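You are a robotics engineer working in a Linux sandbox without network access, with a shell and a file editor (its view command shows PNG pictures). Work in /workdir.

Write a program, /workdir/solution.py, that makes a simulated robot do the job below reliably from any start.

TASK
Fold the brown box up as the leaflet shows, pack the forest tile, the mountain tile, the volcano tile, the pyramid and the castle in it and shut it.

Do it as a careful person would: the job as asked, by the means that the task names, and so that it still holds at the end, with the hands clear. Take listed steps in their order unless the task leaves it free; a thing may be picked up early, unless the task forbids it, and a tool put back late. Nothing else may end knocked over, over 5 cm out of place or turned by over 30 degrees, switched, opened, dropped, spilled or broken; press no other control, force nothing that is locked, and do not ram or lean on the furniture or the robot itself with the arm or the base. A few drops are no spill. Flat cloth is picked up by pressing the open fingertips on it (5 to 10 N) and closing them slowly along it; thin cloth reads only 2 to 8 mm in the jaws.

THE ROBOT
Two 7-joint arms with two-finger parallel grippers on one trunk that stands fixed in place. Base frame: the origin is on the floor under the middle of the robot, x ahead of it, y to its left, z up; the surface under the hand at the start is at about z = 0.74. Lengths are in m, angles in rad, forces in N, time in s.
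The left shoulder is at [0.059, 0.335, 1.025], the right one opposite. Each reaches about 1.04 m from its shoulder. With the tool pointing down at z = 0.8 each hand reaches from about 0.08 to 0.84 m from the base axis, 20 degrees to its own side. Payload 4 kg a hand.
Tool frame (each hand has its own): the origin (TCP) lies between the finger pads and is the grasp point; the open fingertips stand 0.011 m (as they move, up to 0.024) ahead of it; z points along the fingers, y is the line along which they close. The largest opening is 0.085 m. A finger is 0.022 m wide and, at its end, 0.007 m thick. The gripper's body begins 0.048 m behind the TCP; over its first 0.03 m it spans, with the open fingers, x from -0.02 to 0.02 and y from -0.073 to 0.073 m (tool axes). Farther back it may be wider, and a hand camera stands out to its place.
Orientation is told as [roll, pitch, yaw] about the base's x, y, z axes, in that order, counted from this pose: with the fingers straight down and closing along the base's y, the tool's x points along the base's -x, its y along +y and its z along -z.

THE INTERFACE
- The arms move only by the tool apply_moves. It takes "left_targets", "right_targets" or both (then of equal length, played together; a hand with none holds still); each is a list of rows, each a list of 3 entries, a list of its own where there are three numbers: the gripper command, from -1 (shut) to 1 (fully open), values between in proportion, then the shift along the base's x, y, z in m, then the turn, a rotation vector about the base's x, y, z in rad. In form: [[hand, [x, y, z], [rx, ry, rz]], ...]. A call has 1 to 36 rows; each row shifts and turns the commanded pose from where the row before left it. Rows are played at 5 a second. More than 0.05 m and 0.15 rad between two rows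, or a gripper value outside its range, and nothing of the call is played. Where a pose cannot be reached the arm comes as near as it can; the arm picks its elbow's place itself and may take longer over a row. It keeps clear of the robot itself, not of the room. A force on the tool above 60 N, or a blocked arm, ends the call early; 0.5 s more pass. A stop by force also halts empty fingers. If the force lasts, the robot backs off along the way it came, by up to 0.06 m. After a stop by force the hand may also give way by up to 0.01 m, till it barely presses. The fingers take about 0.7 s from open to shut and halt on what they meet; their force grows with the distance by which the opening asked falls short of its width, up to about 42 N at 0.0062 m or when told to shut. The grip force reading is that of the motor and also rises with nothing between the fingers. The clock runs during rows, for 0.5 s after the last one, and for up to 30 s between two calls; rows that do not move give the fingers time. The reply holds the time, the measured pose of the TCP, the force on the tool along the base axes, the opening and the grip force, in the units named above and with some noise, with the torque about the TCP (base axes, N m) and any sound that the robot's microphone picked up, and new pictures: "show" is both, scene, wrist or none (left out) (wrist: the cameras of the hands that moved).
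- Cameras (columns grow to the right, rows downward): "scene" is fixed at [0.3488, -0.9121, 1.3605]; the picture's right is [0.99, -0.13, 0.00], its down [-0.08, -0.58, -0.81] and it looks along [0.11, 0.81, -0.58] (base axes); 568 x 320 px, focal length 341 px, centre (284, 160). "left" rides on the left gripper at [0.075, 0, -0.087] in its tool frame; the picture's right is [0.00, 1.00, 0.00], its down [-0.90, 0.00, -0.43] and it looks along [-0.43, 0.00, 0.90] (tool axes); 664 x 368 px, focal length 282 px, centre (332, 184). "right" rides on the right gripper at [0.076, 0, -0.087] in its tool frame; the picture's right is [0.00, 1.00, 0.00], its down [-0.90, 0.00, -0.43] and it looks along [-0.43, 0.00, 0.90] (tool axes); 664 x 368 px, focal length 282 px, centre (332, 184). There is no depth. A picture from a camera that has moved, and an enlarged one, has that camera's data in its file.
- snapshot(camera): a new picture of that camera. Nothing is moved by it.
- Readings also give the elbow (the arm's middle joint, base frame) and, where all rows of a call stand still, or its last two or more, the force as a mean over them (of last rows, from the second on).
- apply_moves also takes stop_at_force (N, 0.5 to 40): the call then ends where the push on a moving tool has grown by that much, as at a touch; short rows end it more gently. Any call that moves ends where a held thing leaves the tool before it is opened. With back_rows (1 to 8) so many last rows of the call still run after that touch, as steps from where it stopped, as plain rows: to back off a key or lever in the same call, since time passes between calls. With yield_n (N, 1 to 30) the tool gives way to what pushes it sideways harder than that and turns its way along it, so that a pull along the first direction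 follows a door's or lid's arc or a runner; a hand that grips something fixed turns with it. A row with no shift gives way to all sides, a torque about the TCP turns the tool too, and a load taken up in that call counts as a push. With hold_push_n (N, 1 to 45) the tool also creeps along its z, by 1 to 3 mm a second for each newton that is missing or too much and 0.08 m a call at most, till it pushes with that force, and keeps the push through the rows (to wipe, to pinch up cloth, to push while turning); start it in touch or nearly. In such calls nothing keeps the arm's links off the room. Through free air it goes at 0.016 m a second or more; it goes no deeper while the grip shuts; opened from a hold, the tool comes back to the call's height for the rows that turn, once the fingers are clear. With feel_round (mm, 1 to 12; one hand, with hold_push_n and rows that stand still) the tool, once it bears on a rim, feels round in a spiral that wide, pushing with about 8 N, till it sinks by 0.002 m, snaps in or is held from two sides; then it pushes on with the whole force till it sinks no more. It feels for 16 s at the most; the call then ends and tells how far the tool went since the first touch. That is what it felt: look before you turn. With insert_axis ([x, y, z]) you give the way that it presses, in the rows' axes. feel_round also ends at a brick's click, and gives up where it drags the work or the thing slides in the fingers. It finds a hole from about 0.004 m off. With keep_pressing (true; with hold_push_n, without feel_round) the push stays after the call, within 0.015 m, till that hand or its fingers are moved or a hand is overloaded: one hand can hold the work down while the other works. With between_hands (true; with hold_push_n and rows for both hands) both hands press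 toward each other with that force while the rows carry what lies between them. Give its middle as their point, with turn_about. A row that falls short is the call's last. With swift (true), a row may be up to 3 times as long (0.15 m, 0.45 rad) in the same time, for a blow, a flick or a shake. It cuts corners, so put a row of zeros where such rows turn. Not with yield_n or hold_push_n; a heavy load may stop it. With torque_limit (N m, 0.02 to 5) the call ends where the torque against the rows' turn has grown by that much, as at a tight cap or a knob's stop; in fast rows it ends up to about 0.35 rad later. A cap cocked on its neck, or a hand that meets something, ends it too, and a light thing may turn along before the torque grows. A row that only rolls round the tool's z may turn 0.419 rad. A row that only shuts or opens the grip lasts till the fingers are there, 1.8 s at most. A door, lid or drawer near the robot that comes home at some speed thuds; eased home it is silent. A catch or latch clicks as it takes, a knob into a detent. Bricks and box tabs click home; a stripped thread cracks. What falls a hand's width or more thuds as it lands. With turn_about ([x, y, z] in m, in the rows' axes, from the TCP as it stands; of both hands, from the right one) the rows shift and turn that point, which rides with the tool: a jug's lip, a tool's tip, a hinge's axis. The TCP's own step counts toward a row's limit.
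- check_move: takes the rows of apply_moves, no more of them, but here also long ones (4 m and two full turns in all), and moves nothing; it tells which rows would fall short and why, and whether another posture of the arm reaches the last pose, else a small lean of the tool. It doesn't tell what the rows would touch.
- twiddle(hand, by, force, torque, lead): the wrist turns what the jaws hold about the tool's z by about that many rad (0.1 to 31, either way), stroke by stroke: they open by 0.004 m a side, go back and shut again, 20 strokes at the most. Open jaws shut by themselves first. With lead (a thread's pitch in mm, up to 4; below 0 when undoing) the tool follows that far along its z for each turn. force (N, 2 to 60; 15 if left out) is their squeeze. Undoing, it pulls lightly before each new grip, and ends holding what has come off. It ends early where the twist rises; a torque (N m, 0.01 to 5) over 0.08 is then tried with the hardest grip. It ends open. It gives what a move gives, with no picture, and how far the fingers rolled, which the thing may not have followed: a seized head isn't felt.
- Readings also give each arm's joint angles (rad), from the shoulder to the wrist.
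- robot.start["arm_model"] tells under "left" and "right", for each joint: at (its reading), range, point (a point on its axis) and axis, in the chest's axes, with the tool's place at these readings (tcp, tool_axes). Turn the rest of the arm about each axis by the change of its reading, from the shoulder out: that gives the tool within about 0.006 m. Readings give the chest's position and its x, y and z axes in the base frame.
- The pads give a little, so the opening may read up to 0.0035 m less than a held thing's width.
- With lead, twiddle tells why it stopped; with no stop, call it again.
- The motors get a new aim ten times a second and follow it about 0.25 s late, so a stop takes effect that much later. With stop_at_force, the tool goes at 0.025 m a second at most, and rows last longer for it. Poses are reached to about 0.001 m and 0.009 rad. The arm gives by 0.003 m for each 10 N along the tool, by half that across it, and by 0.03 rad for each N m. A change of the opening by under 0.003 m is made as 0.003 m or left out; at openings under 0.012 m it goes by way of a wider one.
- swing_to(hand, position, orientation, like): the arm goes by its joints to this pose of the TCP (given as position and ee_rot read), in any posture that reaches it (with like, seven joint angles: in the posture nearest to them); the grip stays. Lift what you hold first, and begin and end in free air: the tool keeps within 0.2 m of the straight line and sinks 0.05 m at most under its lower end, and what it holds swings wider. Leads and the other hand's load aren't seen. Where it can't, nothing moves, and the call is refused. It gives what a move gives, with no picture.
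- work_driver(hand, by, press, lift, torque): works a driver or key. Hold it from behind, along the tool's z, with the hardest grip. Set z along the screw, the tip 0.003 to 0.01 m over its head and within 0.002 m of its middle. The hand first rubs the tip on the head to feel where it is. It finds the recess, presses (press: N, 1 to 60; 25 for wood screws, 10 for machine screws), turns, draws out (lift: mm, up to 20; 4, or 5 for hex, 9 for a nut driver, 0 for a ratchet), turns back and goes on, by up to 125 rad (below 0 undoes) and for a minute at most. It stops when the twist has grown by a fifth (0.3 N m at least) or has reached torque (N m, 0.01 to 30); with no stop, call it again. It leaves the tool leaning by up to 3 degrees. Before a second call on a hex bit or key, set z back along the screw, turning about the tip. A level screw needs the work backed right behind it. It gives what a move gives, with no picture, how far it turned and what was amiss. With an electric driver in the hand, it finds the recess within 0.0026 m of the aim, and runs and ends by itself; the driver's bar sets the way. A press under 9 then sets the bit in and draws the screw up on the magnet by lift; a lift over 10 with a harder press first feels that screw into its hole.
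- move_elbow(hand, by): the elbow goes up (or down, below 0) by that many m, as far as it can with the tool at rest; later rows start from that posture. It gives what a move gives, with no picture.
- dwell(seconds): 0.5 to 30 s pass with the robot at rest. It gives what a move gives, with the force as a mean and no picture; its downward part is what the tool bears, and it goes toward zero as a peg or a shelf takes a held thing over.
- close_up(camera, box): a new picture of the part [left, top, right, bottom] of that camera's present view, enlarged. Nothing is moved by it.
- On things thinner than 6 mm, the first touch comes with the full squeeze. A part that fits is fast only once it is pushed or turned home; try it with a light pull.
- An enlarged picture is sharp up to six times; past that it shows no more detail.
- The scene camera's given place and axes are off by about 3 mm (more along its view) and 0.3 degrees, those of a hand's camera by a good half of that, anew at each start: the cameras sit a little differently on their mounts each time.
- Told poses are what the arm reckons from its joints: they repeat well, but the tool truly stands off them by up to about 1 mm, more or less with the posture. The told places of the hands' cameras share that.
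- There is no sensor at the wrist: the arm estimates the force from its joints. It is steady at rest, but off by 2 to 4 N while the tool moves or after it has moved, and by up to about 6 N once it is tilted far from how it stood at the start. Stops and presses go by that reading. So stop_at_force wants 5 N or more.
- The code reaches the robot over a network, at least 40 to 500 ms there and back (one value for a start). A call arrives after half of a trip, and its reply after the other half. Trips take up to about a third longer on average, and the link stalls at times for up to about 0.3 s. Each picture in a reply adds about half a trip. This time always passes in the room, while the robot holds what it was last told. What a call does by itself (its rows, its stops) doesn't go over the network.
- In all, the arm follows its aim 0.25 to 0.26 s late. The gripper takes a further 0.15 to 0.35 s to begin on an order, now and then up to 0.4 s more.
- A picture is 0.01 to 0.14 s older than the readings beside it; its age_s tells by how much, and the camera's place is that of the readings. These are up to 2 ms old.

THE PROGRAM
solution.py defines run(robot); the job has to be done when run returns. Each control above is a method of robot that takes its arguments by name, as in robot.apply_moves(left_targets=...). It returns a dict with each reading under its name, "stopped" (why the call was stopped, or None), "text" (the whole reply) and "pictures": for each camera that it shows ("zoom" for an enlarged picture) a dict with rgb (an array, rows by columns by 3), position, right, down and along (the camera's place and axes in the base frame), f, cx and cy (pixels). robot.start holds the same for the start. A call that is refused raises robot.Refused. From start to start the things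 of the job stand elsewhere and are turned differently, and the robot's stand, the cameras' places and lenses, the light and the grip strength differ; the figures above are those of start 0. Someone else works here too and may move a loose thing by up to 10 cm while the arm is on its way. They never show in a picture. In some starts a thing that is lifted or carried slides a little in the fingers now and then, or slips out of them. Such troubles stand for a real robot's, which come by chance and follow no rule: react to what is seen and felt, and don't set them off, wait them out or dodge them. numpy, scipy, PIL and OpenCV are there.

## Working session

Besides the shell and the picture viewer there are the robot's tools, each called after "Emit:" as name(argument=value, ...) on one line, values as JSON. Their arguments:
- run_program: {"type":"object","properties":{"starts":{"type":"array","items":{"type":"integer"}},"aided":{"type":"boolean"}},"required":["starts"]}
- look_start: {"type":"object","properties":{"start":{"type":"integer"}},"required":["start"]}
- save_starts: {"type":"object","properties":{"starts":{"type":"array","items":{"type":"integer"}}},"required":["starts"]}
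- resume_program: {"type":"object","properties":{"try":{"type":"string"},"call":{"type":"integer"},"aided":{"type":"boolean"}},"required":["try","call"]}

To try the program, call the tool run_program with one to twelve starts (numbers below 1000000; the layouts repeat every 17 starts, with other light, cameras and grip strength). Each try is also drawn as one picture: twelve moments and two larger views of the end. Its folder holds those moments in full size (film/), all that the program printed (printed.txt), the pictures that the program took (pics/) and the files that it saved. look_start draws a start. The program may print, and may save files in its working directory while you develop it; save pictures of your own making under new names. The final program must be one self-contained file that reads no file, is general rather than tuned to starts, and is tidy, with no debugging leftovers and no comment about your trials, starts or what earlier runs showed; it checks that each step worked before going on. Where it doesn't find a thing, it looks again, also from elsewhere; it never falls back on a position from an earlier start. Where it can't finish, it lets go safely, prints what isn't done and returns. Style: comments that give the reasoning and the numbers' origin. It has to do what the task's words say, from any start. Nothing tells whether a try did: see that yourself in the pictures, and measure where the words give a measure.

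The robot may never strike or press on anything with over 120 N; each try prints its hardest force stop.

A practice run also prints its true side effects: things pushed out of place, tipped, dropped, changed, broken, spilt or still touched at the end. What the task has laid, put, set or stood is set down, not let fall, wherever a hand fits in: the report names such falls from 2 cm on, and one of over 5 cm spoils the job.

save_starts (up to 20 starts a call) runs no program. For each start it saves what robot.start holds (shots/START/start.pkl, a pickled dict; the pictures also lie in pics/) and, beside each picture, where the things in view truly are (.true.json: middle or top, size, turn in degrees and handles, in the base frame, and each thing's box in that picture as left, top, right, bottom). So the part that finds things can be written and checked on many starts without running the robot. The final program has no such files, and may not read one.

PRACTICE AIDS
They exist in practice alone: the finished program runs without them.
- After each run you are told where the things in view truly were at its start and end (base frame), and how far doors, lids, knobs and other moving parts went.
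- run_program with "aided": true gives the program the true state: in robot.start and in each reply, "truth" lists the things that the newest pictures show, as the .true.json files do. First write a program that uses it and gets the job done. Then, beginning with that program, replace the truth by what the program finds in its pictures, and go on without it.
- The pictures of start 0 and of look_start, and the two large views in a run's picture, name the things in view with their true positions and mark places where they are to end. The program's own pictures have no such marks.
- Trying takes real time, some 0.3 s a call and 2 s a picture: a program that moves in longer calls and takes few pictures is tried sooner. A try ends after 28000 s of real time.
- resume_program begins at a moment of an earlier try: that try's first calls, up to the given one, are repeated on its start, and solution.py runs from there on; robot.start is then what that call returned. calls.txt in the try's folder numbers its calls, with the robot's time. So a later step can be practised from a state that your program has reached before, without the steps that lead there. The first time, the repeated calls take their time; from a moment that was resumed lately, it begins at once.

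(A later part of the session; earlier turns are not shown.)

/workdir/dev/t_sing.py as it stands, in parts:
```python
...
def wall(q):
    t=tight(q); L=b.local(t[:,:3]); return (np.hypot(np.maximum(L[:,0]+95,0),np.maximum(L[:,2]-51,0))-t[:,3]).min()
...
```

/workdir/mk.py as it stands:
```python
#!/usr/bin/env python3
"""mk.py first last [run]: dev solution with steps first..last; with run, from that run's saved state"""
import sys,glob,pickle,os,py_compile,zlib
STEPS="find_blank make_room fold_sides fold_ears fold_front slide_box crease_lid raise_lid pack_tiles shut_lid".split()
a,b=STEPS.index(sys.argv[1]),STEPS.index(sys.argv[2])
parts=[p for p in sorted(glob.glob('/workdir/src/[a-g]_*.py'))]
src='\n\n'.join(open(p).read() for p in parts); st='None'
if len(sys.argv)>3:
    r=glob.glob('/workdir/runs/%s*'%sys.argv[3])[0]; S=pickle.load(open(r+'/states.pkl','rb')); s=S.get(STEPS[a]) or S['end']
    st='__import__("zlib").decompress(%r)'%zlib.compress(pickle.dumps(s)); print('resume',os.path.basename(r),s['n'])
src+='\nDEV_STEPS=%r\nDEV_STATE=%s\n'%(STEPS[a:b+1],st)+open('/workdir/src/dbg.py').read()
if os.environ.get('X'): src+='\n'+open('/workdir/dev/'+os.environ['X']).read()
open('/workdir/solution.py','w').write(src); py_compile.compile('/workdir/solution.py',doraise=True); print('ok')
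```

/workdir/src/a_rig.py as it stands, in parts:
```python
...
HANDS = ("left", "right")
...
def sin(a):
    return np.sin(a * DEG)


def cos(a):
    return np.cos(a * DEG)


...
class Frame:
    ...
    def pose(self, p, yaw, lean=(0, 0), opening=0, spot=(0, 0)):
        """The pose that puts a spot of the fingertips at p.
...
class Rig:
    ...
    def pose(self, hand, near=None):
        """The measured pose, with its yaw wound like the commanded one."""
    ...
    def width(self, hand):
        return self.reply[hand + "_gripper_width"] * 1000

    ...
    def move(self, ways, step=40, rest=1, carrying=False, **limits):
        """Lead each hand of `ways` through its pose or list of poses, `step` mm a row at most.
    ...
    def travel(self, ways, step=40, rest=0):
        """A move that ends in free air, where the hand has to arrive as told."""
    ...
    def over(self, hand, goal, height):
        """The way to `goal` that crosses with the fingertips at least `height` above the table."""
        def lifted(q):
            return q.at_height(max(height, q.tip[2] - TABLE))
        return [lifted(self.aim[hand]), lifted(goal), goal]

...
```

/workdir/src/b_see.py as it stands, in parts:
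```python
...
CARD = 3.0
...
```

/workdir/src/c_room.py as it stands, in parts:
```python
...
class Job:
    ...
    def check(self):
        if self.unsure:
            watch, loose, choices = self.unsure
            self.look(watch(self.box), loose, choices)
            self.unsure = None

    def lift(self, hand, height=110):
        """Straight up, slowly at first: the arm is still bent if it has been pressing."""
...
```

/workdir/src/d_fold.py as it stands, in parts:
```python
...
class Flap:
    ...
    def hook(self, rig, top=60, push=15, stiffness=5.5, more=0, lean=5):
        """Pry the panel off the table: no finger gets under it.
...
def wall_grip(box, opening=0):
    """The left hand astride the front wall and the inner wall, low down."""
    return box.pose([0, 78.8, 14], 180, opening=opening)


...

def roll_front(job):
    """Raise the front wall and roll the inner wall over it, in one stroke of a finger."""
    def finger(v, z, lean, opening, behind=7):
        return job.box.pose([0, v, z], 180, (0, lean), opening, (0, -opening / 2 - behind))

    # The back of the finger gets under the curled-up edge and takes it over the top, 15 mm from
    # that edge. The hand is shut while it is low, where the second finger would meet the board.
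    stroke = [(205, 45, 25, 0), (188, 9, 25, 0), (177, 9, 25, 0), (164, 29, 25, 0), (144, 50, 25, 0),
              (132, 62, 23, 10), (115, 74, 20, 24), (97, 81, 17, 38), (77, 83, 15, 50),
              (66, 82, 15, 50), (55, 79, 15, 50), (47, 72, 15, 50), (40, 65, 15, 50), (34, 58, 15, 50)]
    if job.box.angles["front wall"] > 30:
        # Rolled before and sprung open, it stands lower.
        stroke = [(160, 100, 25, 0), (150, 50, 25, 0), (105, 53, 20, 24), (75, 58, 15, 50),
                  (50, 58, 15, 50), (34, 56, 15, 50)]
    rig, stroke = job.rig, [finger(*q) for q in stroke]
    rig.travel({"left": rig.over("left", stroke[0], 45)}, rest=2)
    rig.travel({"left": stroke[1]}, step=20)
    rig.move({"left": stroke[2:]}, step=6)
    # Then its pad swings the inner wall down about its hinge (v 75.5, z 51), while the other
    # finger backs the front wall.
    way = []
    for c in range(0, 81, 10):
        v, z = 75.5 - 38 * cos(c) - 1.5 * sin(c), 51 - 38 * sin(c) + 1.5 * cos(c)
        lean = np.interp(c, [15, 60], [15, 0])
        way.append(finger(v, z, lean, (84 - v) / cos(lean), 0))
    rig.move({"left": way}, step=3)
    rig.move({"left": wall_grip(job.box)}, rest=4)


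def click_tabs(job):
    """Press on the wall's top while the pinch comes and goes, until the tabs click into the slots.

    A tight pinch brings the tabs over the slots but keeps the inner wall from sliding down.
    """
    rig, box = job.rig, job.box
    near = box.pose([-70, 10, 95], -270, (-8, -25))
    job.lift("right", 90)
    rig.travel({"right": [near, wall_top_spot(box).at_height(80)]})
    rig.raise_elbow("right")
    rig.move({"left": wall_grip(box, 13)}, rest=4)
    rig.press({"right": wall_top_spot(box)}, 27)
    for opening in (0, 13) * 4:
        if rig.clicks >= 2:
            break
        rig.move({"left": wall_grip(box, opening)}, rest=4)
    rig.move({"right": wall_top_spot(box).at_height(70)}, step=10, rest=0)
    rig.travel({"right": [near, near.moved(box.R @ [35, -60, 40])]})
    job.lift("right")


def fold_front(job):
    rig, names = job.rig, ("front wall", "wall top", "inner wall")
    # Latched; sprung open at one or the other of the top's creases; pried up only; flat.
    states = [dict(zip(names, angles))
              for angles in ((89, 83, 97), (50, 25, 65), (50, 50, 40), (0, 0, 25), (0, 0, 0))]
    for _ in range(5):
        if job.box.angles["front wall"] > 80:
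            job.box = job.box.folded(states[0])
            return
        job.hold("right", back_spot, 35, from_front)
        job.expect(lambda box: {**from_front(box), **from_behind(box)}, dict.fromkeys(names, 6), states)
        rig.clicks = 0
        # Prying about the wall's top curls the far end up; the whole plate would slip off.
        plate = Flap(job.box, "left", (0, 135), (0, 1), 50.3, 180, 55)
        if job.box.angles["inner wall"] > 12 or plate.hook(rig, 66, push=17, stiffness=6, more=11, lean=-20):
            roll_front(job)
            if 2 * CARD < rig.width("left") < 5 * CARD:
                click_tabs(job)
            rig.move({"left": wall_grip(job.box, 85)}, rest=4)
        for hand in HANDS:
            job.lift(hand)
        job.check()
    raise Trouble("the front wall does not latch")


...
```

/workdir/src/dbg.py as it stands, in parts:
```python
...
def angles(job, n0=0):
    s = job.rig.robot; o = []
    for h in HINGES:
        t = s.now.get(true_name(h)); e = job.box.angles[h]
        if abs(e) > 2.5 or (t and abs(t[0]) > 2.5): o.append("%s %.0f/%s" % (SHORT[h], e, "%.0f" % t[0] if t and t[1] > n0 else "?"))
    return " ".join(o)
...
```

```bash
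cd /workdir; cat src/b_see.py
```

```text
# ---------------------------------------------------------------------------------------------
# The box as a model, and fitting it to the hand cameras' pictures

CARD = 3.0
SIDE = {1: "far", -1: "near"}
END = {1: "front", -1: "back"}


def panel_table():
    """name: (parent, a point of the hinge, the way out from it, convex outlines when flat).

    Measured on enlarged pictures of the flat blank.
    """
    def strip(u0, v0, u1, v1):
        return [(u0, v0), (u1, v1), (-u1, v1), (-u0, v0)]

    def mirrored(k, *outline):
        return [(k * u, v) for u, v in outline]

    tabs = [mirrored(k, (37, 185), (70.5, 185), (70.5, 188.3), (37, 188.3)) for k in SIDE]
    panels = {
        "floor": (None, None, None, [strip(96.5, -81.5, 96.5, 82)]),
        "front wall": ("floor", (0, 82), (0, 1), [strip(98.2, 82, 98.2, 131.5)]),
        "wall top": ("front wall", (0, 131.5), (0, 1), [strip(94.3, 131.5, 94.3, 138)]),
        "inner wall": ("wall top", (0, 138), (0, 1), [strip(94, 138, 91, 185.3)] + tabs),
        "back wall": ("floor", (0, -81.5), (0, -1), [strip(96.5, -81.5, 96.5, -130)]),
        "lid": ("back wall", (0, -130), (0, -1), [strip(92.5, -130, 92.5, -283)]),
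        "flap": ("lid", (0, -283), (0, -1), [strip(85, -283, 74, -324.5)])}
    for k, side in SIDE.items():
        panels[f"{side} side"] = ("floor", (k * 96.5, 0), (k, 0), [mirrored(
            k, (96.5, -79), (145.5, -79), (145.5, 79), (96.5, 79))])
        panels[f"{side} front ear"] = (f"{side} side", (0, 78.5), (0, 1), [mirrored(
            k, (99.8, 78.5), (143.5, 78.5), (143.5, 118), (133.6, 138.4), (99.8, 138.4))])
        panels[f"{side} back ear"] = (f"{side} side", (0, -78.5), (0, -1), [mirrored(
            k, (99.2, -78.5), (143, -78.5), (143, -115), (132.8, -134.5), (99.2, -134.5))])
        panels[f"{side} wing"] = ("lid", (k * 92, 0), (k, 0), [mirrored(
            k, (92.5, -137.2), (99.2, -138.4), (106.4, -143.2), (114.7, -151.6), (122, -163),
            (131.8, -181.3), (131.8, -261.7), (92.5, -275.8))])
    return panels


PANELS = panel_table()
HINGES = list(PANELS)[1:]


class Box(Frame):
    """The box's place on the table and the angle of each hinge (0 is flat, 90 folded in)."""

    def __init__(self, x, y, yaw, angles=None):
        super().__init__(x, y, yaw)
        self.angles = {**dict.fromkeys(HINGES, 0.0), **(angles or {})}

    def placed(self, x, y, yaw):
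        return Box(x, y, yaw, self.angles)

    def folded(self, angles):
        return Box(self.x, self.y, self.yaw, {**self.angles, **angles})

    def apart(self, other):
        """How far the ends of the box lie from those of another placing of it."""
        ends = [[0, 100, 0], [0, -250, 0]]
        return np.linalg.norm(self.world(ends) - other.world(ends), axis=1).max()

    def slabs(self):
        """The corners of every convex piece of card, in the base frame."""
        placing, slabs = {}, []
        for name, (parent, hinge, out, outlines) in PANELS.items():
            R, t = self.R, self.world([0, 0, 0])
            if parent:
                R0, t0 = placing[parent]
                at = np.array([*hinge, CARD / 2])
                R = R0 @ turn([out[1] * self.angles[name], -out[0] * self.angles[name], 0])
                t = t0 + R0 @ at - R @ at
            placing[name] = R, t
            slabs += [np.array([(*p, z) for z in (0, CARD) for p in outline]) @ R.T + t
                      for outline in outlines]
        return slabs


def sample(image, pixels, outside=0.0):
    """Bilinear values of an image at an array of (column, row)."""
    at = np.asarray(pixels, np.float32).reshape(-1, pixels.shape[-2], 2)
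    values = cv2.remap(image, at, None, cv2.INTER_LINEAR, borderValue=outside)
    return values.reshape(pixels.shape[:-1] + image.shape[2:])


def filled(shape, point_sets):
    """Mask of the convex hulls of some sets of pixels."""
    mask = np.zeros(shape, np.uint8)
    for points in point_sets:
        corners = np.round(np.clip(points, -2e4, 2e4) * 8).astype(np.int32)
        cv2.fillConvexPoly(mask, cv2.convexHull(corners), 1, shift=3)
    return mask


def hand_balls(q, whole=False):
    """(x, y, z, radius) of balls that cover the fingers of a hand at q, or the whole hand."""
    end, half = finger_length(q.opening), q.opening / 2
    balls = [(x, k * y, z, r) for k in SIDE for y, z, r, xs in (
        (half + 3, end - 4, 8, (-6, 6)), (half + 3, end - 14, 9, (-6, 6)),
        (half + 5, end - 26, 12, (-5, 5)), (half + 13, end - 42, 19, (0,)),
        (half * 0.7 + 22, end - 62, 25, (0,))) for x in xs]
    if whole:
        balls += [(0, 0, z, 52) for z in range(-85, -330, -40)]
        balls += [(x, y, -100, 36) for x in (45, 76) for y in (-40, 0, 40)]
    balls = np.array(balls, float)
    return np.c_[q.p + balls[:, :3] @ q.R.T, balls[:, 3]]


def arm_balls(rig, hand, whole):
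    """The same for a hand where it is now; the whole of it takes in the forearm."""
    q = rig.pose(hand)
    forearm = np.linspace(q.wrist, np.array(rig.reply[hand + "_elbow"]) * 1000, 8 * whole)
    return np.vstack([hand_balls(q, whole), np.c_[forearm, np.full(len(forearm), 60)]])


class View:
    """One picture of a hand camera.

    `brown` is log(red / blue): shadows leave it alone, and whatever the colour cast the table
    reads -0.1 to 0.15 and the card 0.47 more. `mount` is how far the camera truly sits off its
    told place, as a shift and a turn in its own axes.
    """

    def __init__(self, picture, hand, mount, balls):
        self.hand, self.mount = hand, mount
        self.rgb = picture["rgb"].astype(np.float32) + 4
        self.shape = self.rgb.shape[:2]
        self.place = np.array(picture["position"]) * 1000
        self.axes = np.array([picture[key] for key in ("right", "down", "along")])
        self.f, self.centre = picture["f"], np.array([picture["cx"], picture["cy"]]) - 0.5
        self.brown = np.log(self.rgb[..., 0] / self.rgb[..., 2])
        self.clear = self._not_behind(balls)
        light = cv2.blur(self.rgb[..., 1], (3, 3))
        # 1 on card, -1 on the table, 0 where the robot hides which it is. Whatever is dark looks
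        # grey, so it takes more light to tell the table than the card.
        self.card = self.clear * np.clip((cv2.blur(self.brown, (3, 3)) - 0.27) / 0.15,
                                         -np.clip((light - 25) / 20, 0, 1), np.clip((light - 12) / 10, 0, 1))

    def _not_behind(self, balls):
        rows, columns = np.mgrid[1.5:self.shape[0]:4, 1.5:self.shape[1]:4]
        rays = self.rays(np.dstack([columns, rows]))
        centres = balls[:, :3] - self.place
        along = np.maximum(rays @ centres.T, 0)
        clear = np.all(np.sum(centres ** 2, 1) - along ** 2 > balls[:, 3] ** 2, -1)
        return cv2.resize(clear.astype(np.float32), self.shape[::-1])

    def rays(self, pixels):
        d = np.concatenate([(pixels - self.centre) / self.f, np.ones_like(pixels[..., :1])], -1)
        return d / np.linalg.norm(d, axis=-1, keepdims=True) @ turn(self.mount[3:]).T @ self.axes

    def depth(self, points):
        return (points - self.place) @ self.axes[2]

    def project(self, points, mount=None):
        mount = self.mount if mount is None else mount
        c = ((points - self.place) @ self.axes.T - mount[:3]) @ turn(mount[3:])
        return c[..., :2] / np.maximum(c[..., 2:], 1) * self.f + self.centre

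    def covered(self, slabs):
        return filled(self.shape, [self.project(s) for s in slabs if self.depth(s).min() > 15])

    def outline(self, slabs):
        """Points where the card should stand out against the table, 5 pixels apart.

        Each is given as two corners, its share of the way between them, and its outward normal.
        """
        found, first = [], 0
        for slab in slabs:
            pixels = self.project(slab)
            if self.depth(slab).min() > 15:
                hull = cv2.convexHull(pixels.astype(np.float32), returnPoints=False)[:, 0]
                for a, b in zip(hull, np.roll(hull, -1)):
                    d = pixels[b] - pixels[a]
                    length = np.linalg.norm(d)
                    for t in np.arange(3, min(length, 3000) - 2.5, 5) / max(length, 1):
                        found.append((first + a, first + b, t, d[1] / length, -d[0] / length))
            first += len(slab)
        found = np.array(found).reshape(-1, 5)
        ends, share, normals = found[:, :2].astype(int), found[:, 2:3], found[:, 3:]
        if len(found):
            at = between(self.project(np.vstack(slabs)), ends, share)
            across = at[:, None] + normals[:, None] * np.array([-4, 1.5, 3, 5])[:, None]
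            covered = self.covered(slabs).astype(np.float32)
            keep = ((sample(self.clear, across).min(1) > 0.9)
                    & (sample(covered, across[:, 2:]).max(1) < 0.1))
            ends, share, normals = ends[keep], share[keep], normals[keep]
        return ends, share, normals

    def edges(self, at, normals, reach):
        """How far along each normal card turns into table; nan where it doesn't within reach."""
        steps = np.arange(-reach - 4, reach + 5)
        line = at[:, None] + normals[:, None] * steps[:, None]
        along = normals[:, None, ::-1] * [1, -1]
        brown = np.mean([sample(self.brown, line + along * k) for k in (-1.5, 0, 1.5)], 0)
        card = sample(self.card, line)

        def beside(values, offsets):
            return np.mean([values[:, 4 + k:len(steps) - 4 + k] for k in offsets], 0)

        inner, outer = beside(brown, (-3, -2)), beside(brown, (2, 3))
        real = (beside(card, (-3, -2)) > 0.3) & (beside(card, (2, 3, 4)) < -0.5)
        sharp = beside(brown, (-3, -2, -1)) - beside(brown, (1, 2, 3))
        best = np.argmax(np.where(real, sharp * (1 - 0.3 * abs(steps[4:-4]) / reach), -1), 1)
        pick = np.arange(len(at)), best
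        share = (beside(brown, (-1, 0, 1)) - outer)[pick] / np.maximum((inner - outer)[pick], 0.1)
        return np.where(real[pick], steps[4:-4][best] + 3 * (np.clip(share, 0, 1) - 0.5), np.nan)


def between(pixels, ends, share):
    return pixels[ends[:, 0]] * (1 - share) + pixels[ends[:, 1]] * share


def fit_box(views, box, loose, mounts=None):
    """Move the model until its outline lies on the card's edges in all views.

    `loose` tells by how many degrees a hinge may be off; the others are trusted to 1.5. Given
    `mounts`, those are fitted too. Returns the box and the share of its outline that was found,
    which is 0 where the views leave its place open.
    """
    prior = np.r_[box.x, box.y, box.yaw, [box.angles[h] for h in HINGES], np.zeros(12)]
    # The two arms' reckonings differ by up to 3 mm, so where both look, the left camera may shift
    # by the stated spread of its mount.
    shifting = 2 if mounts else len({view.hand for view in views}) - 1
    spread = np.r_[30, 30, 10, [loose.get(h, 1.5) for h in HINGES], [2, 2, 3, 0.2, 0.2, 0.2] * shifting]
    first = {hand: 3 + len(HINGES) + 6 * k for k, hand in enumerate(HANDS)}

    def model(values):
        return Box(*values[:3], dict(zip(HINGES, values[3:])))

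    def pixels(values):
        corners = np.vstack(model(values).slabs())
        return [view.project(corners, view.mount + values[first[view.hand]:][:6]) for view in views]

    values = prior.copy()
    count = len(spread)
    for reach in (16, 12, 8, 5, 3, 3):
        now = pixels(values)
        nudged = [pixels(values + 0.05 * unit) for unit in np.eye(len(values))[:count]]
        slabs, slopes, misses = model(values).slabs(), [], []
        for i, view in enumerate(views):
            ends, share, normals = view.outline(slabs)
            if len(ends):
                at = between(now[i], ends, share)
                misses.append(view.edges(at, normals, reach))
                slopes.append(np.transpose([np.sum((between(p[i], ends, share) - at) * normals, 1)
                                            for p in nudged]) / 0.05)
        if not misses:
            return box, 0.0
        miss, slope = np.concatenate(misses), np.vstack(slopes)
        seen = ~np.isnan(miss)
        miss, slope, change = miss[seen], slope[seen], np.zeros(count)
        for _ in range(6):
            # Neighbouring points err alike, so each counts as good to 1.5 pixels only.
            weight = 1 / (1 + ((miss - slope @ change) / (reach / 4)) ** 2) ** 2 / 1.5 ** 2
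            normal = slope.T * weight @ slope + np.diag(spread ** -2.0)
            pull = slope.T * weight @ miss + (prior - values)[:count] / spread ** 2
            change = np.linalg.solve(normal, pull)
        values[:count] += change
    doubt = np.sqrt(np.diag(np.linalg.inv(normal)))
    found = np.sum(abs(miss - slope @ change) < 1.5) / len(seen) * (doubt[:2].max() < 2)
    if mounts and found > 0.6:
        for hand in HANDS:
            mounts[hand] += values[first[hand]:][:6]
    return model(values), found


def scan_hinges(views, box, choices):
    """The choice of hinge angles whose picture covers most card and least table."""
    def score(angles):
        slabs = box.folded(angles).slabs()
        return sum(np.sum(view.covered(slabs) * view.card) for view in views)
    return box.folded(max(choices, key=score))


def search_box(views, box, span, turns):
    """The best place for the box within `span` of where it is thought to be, to about 4 mm."""
    cell, half = 4, 100
    steps = np.arange(-half - span // cell, half + span // cell + 1) * cell
    ground = np.dstack([*np.meshgrid(box.x + steps, box.y + steps), np.full((len(steps),) * 2, TABLE)])
    maps = [sample(view.card, view.project(ground)) for view in views]
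    best = (-np.inf, box)
    for yaw in box.yaw + np.asarray(turns):
        slabs, score = box.placed(box.x, box.y, yaw).slabs(), 0
        for view, ground_map in zip(views, maps):
            # What the card hides of the table from this camera, against a rim of bare table.
            eye = view.place - UP * TABLE
            hidden = [eye[:2] + (s[:, :2] - eye[:2]) * eye[2] / np.maximum(view.place[2] - s[:, 2:], 20)
                      for s in slabs]
            mask = filled((2 * half + 1,) * 2, [(h - [box.x, box.y]) / cell + half for h in hidden])
            pattern = 3.0 * mask - 2.0 * cv2.dilate(mask, np.ones((9, 9)))
            score = score + cv2.matchTemplate(ground_map, pattern.astype(np.float32), cv2.TM_CCORR)
        row, column = np.unravel_index(np.argmax(score), score.shape)
        if score[row, column] > best[0]:
            best = score[row, column], box.placed(*ground[row + half, column + half, :2], wrap(yaw))
    return best[1]


def locate_box(views, box, loose, choices):
    """Fit the box where it was, and wherever else it looks to be: someone may have moved it."""
    def fitted(start):
        return fit_box(views, scan_hinges(views, start, choices), loose)

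    near = fitted(box)
    # Once its place is known, the hinges may turn out to have been guessed wrong.
    others = fitted(near[0]), fitted(search_box(views, near[0], 140, range(-40, 41, 5)))
    other = max(others, key=lambda fit: fit[1])
    return other if other[1] > near[1] + 0.04 else near
```

```bash
cd /workdir; python3 - <<'E'
p='src/d_fold.py'; s=open(p).read()
a=s.index("def roll_front(job):"); b=s.index("def click_tabs(job):")
new='''def inner_finger(box, v, z, lean, opening, behind=0):
    """The left hand across the front wall, with its inner pad at (v, z) or `behind` it."""
    return box.pose([0, v, z], 180, (0, lean), opening, (0, -opening / 2 - behind))


def roll_front(job):
    """Raise the front wall and roll the inner wall over it, in one stroke of a finger."""
    # The back of the finger gets under the curled-up edge and takes it over the top, 15 mm from
    # that edge. The hand is shut while it is low, where the second finger would meet the board.
    stroke = [(205, 45, 25, 0), (188, 9, 25, 0), (177, 9, 25, 0), (164, 29, 25, 0), (144, 50, 25, 0),
              (132, 62, 23, 10), (115, 74, 20, 24), (97, 81, 17, 38), (77, 83, 15, 50),
              (66, 82, 15, 50), (55, 79, 15, 50), (47, 72, 15, 50), (40, 65, 15, 50), (34, 58, 15, 50)]
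    rig, stroke = job.rig, [inner_finger(job.box, *q, behind=7) for q in stroke]
    rig.travel({"left": rig.over("left", stroke[0], 45)}, rest=2)
    rig.travel({"left": stroke[1]}, step=20)
    rig.move({"left": stroke[2:]}, step=6)
    swing_inner_wall(job, 0)


def regain_front(job):
    """Rolled before and sprung open, the wall leans outward: come astride it and stand it up."""
    def astride(tilt, r):
        return inner_finger(job.box, 82 - 37 * cos(tilt) + r * sin(tilt), 37 * sin(tilt) + r * cos(tilt), tilt, 42)

    rig, tilt = job.rig, 90 - job.box.angles["front wall"]
    rig.travel({"left": rig.over("left", astride(tilt, 85), 100)})
    rig.move({"left": [astride(a, 33) for a in np.linspace(tilt, 5, 6)]}, step=6)
    swing_inner_wall(job, 40)


def swing_inner_wall(job, start):
    """One pad swings the inner wall down about its hinge (v 75.5, z 51); the other backs the wall."""
    way = []
    for c in range(start, 81, 10):
        v, z = 75.5 - 38 * cos(c) - 1.5 * sin(c), 51 - 38 * sin(c) + 1.5 * cos(c)
        lean = np.interp(c, [15, 60], [15, 0])
        way.append(inner_finger(job.box, v, z, lean, (84 - v) / cos(lean)))
    job.rig.move({"left": way}, step=3)
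    job.rig.move({"left": wall_grip(job.box)}, rest=4)
    if 2 * CARD < job.rig.width("left") < 5 * CARD:
        click_tabs(job)
    job.rig.move({"left": wall_grip(job.box, 85)}, rest=4)


'''
s=s[:a]+new+s[b:]
old=s[s.index('        if job.box.angles["inner wall"] > 12 or plate.hook'):s.index('        for hand in HANDS:\n            job.lift(hand)\n        job.check()')]
s=s.replace(old,'''        if job.box.angles["front wall"] > 30:
            regain_front(job)
        elif job.box.angles["inner wall"] > 12 or plate.hook(rig, 66, push=17, stiffness=6, more=11, lean=-20):
            roll_front(job)
''')
s=s.replace("((89, 83, 97), (50, 25, 65), (50, 50, 40), (0, 0, 25), (0, 0, 0))","((89, 83, 97), (51, 23, 72), (0, 0, 25), (0, 0, 0))")
s=s.replace("# Latched; sprung open at one or the other of the top's creases; pried up only; flat.","# Latched; rolled and sprung open again; pried up only; flat.")
open(p,'w').write(s)
E
cat dev/x3.py; X=x3.py ./mk.py fold_front fold_front 072
```

```text
# first try: let go of the rolled wall without latching it
_ct = click_tabs; CT = []
def click_tabs(job):
    if CT: _ct(job)
    CT.append(1)
resume 072_start106 137
ok
```

```bash
cd /workdir; X=x3.py ./mk.py fold_front fold_front 072_start104
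```

```text
resume 072_start104 135
ok
```

Emit:
resume_program(try="072_start104", call=135, aided=true)

```text
start 104: the program ran to its end; ended at 399 s after 53 calls; force stops 0; side effects: none; picture: runs/074_start104/film.png
truly, at the start (base frame, m): brown box middle [0.391, -0.251, 0.741], turned -180.0 degrees; forest tile middle [0.584, 0.117, 0.756], turned -2.0 degrees; brown box inside top [0.391, -0.253, 0.743], turned -180.0 degrees; mountain tile middle [0.5, 0.12, 0.756], turned -2.0 degrees; volcano tile middle [0.415, 0.124, 0.756], turned -2.0 degrees; pyramid middle [0.541, 0.039, 0.756], turned -2.0 degrees; castle middle [0.451, 0.042, 0.756], turned -2.0 degrees; tile board middle [0.498, 0.08, 0.743], turned 88.0 degrees; brown box left side middle [0.512, -0.251, 0.741], turned to 0.0 degrees (shut 90.0, open 0.0); brown box left back ear middle [0.513, -0.357, 0.741], turned to 0.0 degrees (shut 90.0, open 0.0); brown box back wall middle [0.392, -0.358, 0.741], turned to -0.0 degrees (shut 90.0, open 0.0); flannel middle [0.626, 0.301, 0.756], its own corners [[0.742, 0.35, 0.741], [0.678, 0.267, 0.741], [0.548, 0.232, 0.741], [0.552, 0.381, 0.741]], 33% lying open; brown box left front ear middle [0.512, -0.143, 0.741], turned to -0.0 degrees (shut 90.0, open 0.0); brown box front wall middle [0.391, -0.145, 0.741], turned to -0.0 degrees (shut 90.0, open 0.0); brown box left lid wing middle [0.503, -0.461, 0.741], turned to 0.0 degrees (shut 90.0, open 0.0); brown box wall top middle [0.391, -0.117, 0.741], turned to -0.0 degrees (shut 90.0, open 0.0)
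truly, at the end (base frame, m): brown box middle [0.463, -0.219, 0.741], turned 179.0 degrees; forest tile middle [0.584, 0.117, 0.756], turned -2.0 degrees; brown box inside top [0.463, -0.221, 0.743], turned 179.0 degrees; mountain tile middle [0.5, 0.12, 0.756], turned -2.0 degrees; pyramid middle [0.541, 0.039, 0.756], turned -2.0 degrees; brown box wall top middle [0.464, -0.141, 0.791], turned to 81.5 degrees (shut 90.0, open 0.0); brown box front wall middle [0.464, -0.138, 0.766], turned to 89.5 degrees (shut 90.0, open 0.0); brown box inner wall middle [0.464, -0.145, 0.767], turned to 97.6 degrees (shut 90.0, open 0.0); brown box left back ear middle [0.531, -0.301, 0.767], turned to 85.0 degrees (shut 90.0, open 0.0); brown box right back ear middle [0.392, -0.299, 0.766], turned to 86.0 degrees (shut 90.0, open 0.0); brown box back wall middle [0.461, -0.326, 0.742], turned to 0.0 degrees (shut 90.0, open 0.0); brown box lid middle [0.46, -0.427, 0.742], turned to -0.0 degrees (shut 90.0, open 0.0); brown box left side middle [0.56, -0.221, 0.766], turned to 88.8 degrees (shut 90.0, open 0.0); brown box right side middle [0.366, -0.218, 0.766], turned to 89.0 degrees (shut 90.0, open 0.0); brown box left lid wing middle [0.571, -0.431, 0.742], turned to 0.1 degrees (shut 90.0, open 0.0); brown box right lid wing middle [0.349, -0.428, 0.742], turned to 0.1 degrees (shut 90.0, open 0.0)
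truly, parts that move: brown box left side turns from 90 (shut) to 0 (open) degrees: 0 at the start, 0 to 89.3 on the way, 88.8 at the end; brown box left back ear turns from 90 (shut) to 0 (open) degrees: 0 at the start, 0 to 85.2 on the way, 85 at the end; brown box back wall turns from 90 (shut) to 0 (open) degrees: -0 at the start, -0.9 to 0.3 on the way, 0 at the end; brown box left front ear turns from 90 (shut) to 0 (open) degrees: -0 at the start, -0 to 90.1 on the way, 85.6 at the end; brown box front wall turns from 90 (shut) to 0 (open) degrees: -0 at the start, -0.2 to 90.6 on the way, 89.5 at the end; brown box left lid wing turns from 90 (shut) to 0 (open) degrees: 0 at the start, 0 to 0.1 on the way, 0.1 at the end; brown box wall top turns from 90 (shut) to 0 (open) degrees: -0 at the start, -0.1 to 81.5 on the way, 81.5 at the end; brown box right back ear turns from 90 (shut) to 0 (open) degrees: 86.1 at the start, 86 to 86.1 on the way, 86 at the end
done t=398 fw 90 wt 82 iw 98 bw 0 lid -0 fs 89 ffe 86 fbe 85 ns 89 nfe 90 nbe 86
```

```bash
cd /workdir; A=1 ./L 074 | cut -c1-170 | tail -32; ./mk.py find_blank shut_lid
```

```text
     #145 l F[ 1.  -3.6  0. ] e[-1.1 -3.   0.4] w11.3
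      fit 0.69
      fit 0.69
      fit 0.69
  look #153 [ 462.3 -216.3    0. ] err [-0.7  0.7  0. ] fw 50/51 wt 23/24 iw 75/72 fs 88/88 ns 88/88
      fit 0.47
      fit 0.48
      fit 0.48
      fit 0.70
      fit 0.70
      fit 0.70
  look #158 [ 463.9 -217.1    0. ] err [ 0.9 -0.1  0. ] fw 50/51 wt 23/24 iw 75/72 fs 87/88 ns 88/88
     #161 r F[ 0.8 -3.  26.9] e[ 4.3 -1.2 10.5] w0.0
     #162 r F[ 1.5 -3.  36.4] e[ 5.6 -1.2 14.8] w0.0
      fit 0.46
      fit 0.45
      fit 0.46
      fit 0.74
      fit 0.73
      fit 0.73
  look #166 [ 463.5 -217.3   -0.1] err [ 0.5 -0.3 -0.1] fw 50/51 wt 23/24 iw 75/72 fs 87/88 ns 88/88
   #169 stopped in row 9 (left hand): the held thing left the tool; the commanded pose is now the measured one
     #172 r F[-2.4 -2.1  3.8] e[ 5.8 -2.  14.5] w0.0
     #173 r F[ 0.1 -1.5  1.9] e[ 5.  -1.2 14.5] w0.0
     #175 WRIST r [-27.1   1.  -76.5]
   #176 move_elbow right [-12.2  25.8 -28.7 138.4 -84.4   9.7 -19.4] 
     #179 r F[-0.1 -4.  21. ] e[ 2.5 -0.2  7.3] w0.0
   #180 heard: click, click
     #180 r F[-1.2 -4.7 28.2] e[3.1 0.3 9.6] w0.0
  look #188 [ 461.9 -218.8   -0.7] err [-1.1  0.2  0.3] fw 91/90 wt 83/82 iw 97/98 fs 89/89 ns 89/89
== end #188 t=398
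done t=398 fw 90 wt 82 iw 98 bw 0 lid -0 fs 89 ffe 86 fbe 85 ns 89 nfe 90 nbe 86
ok
```

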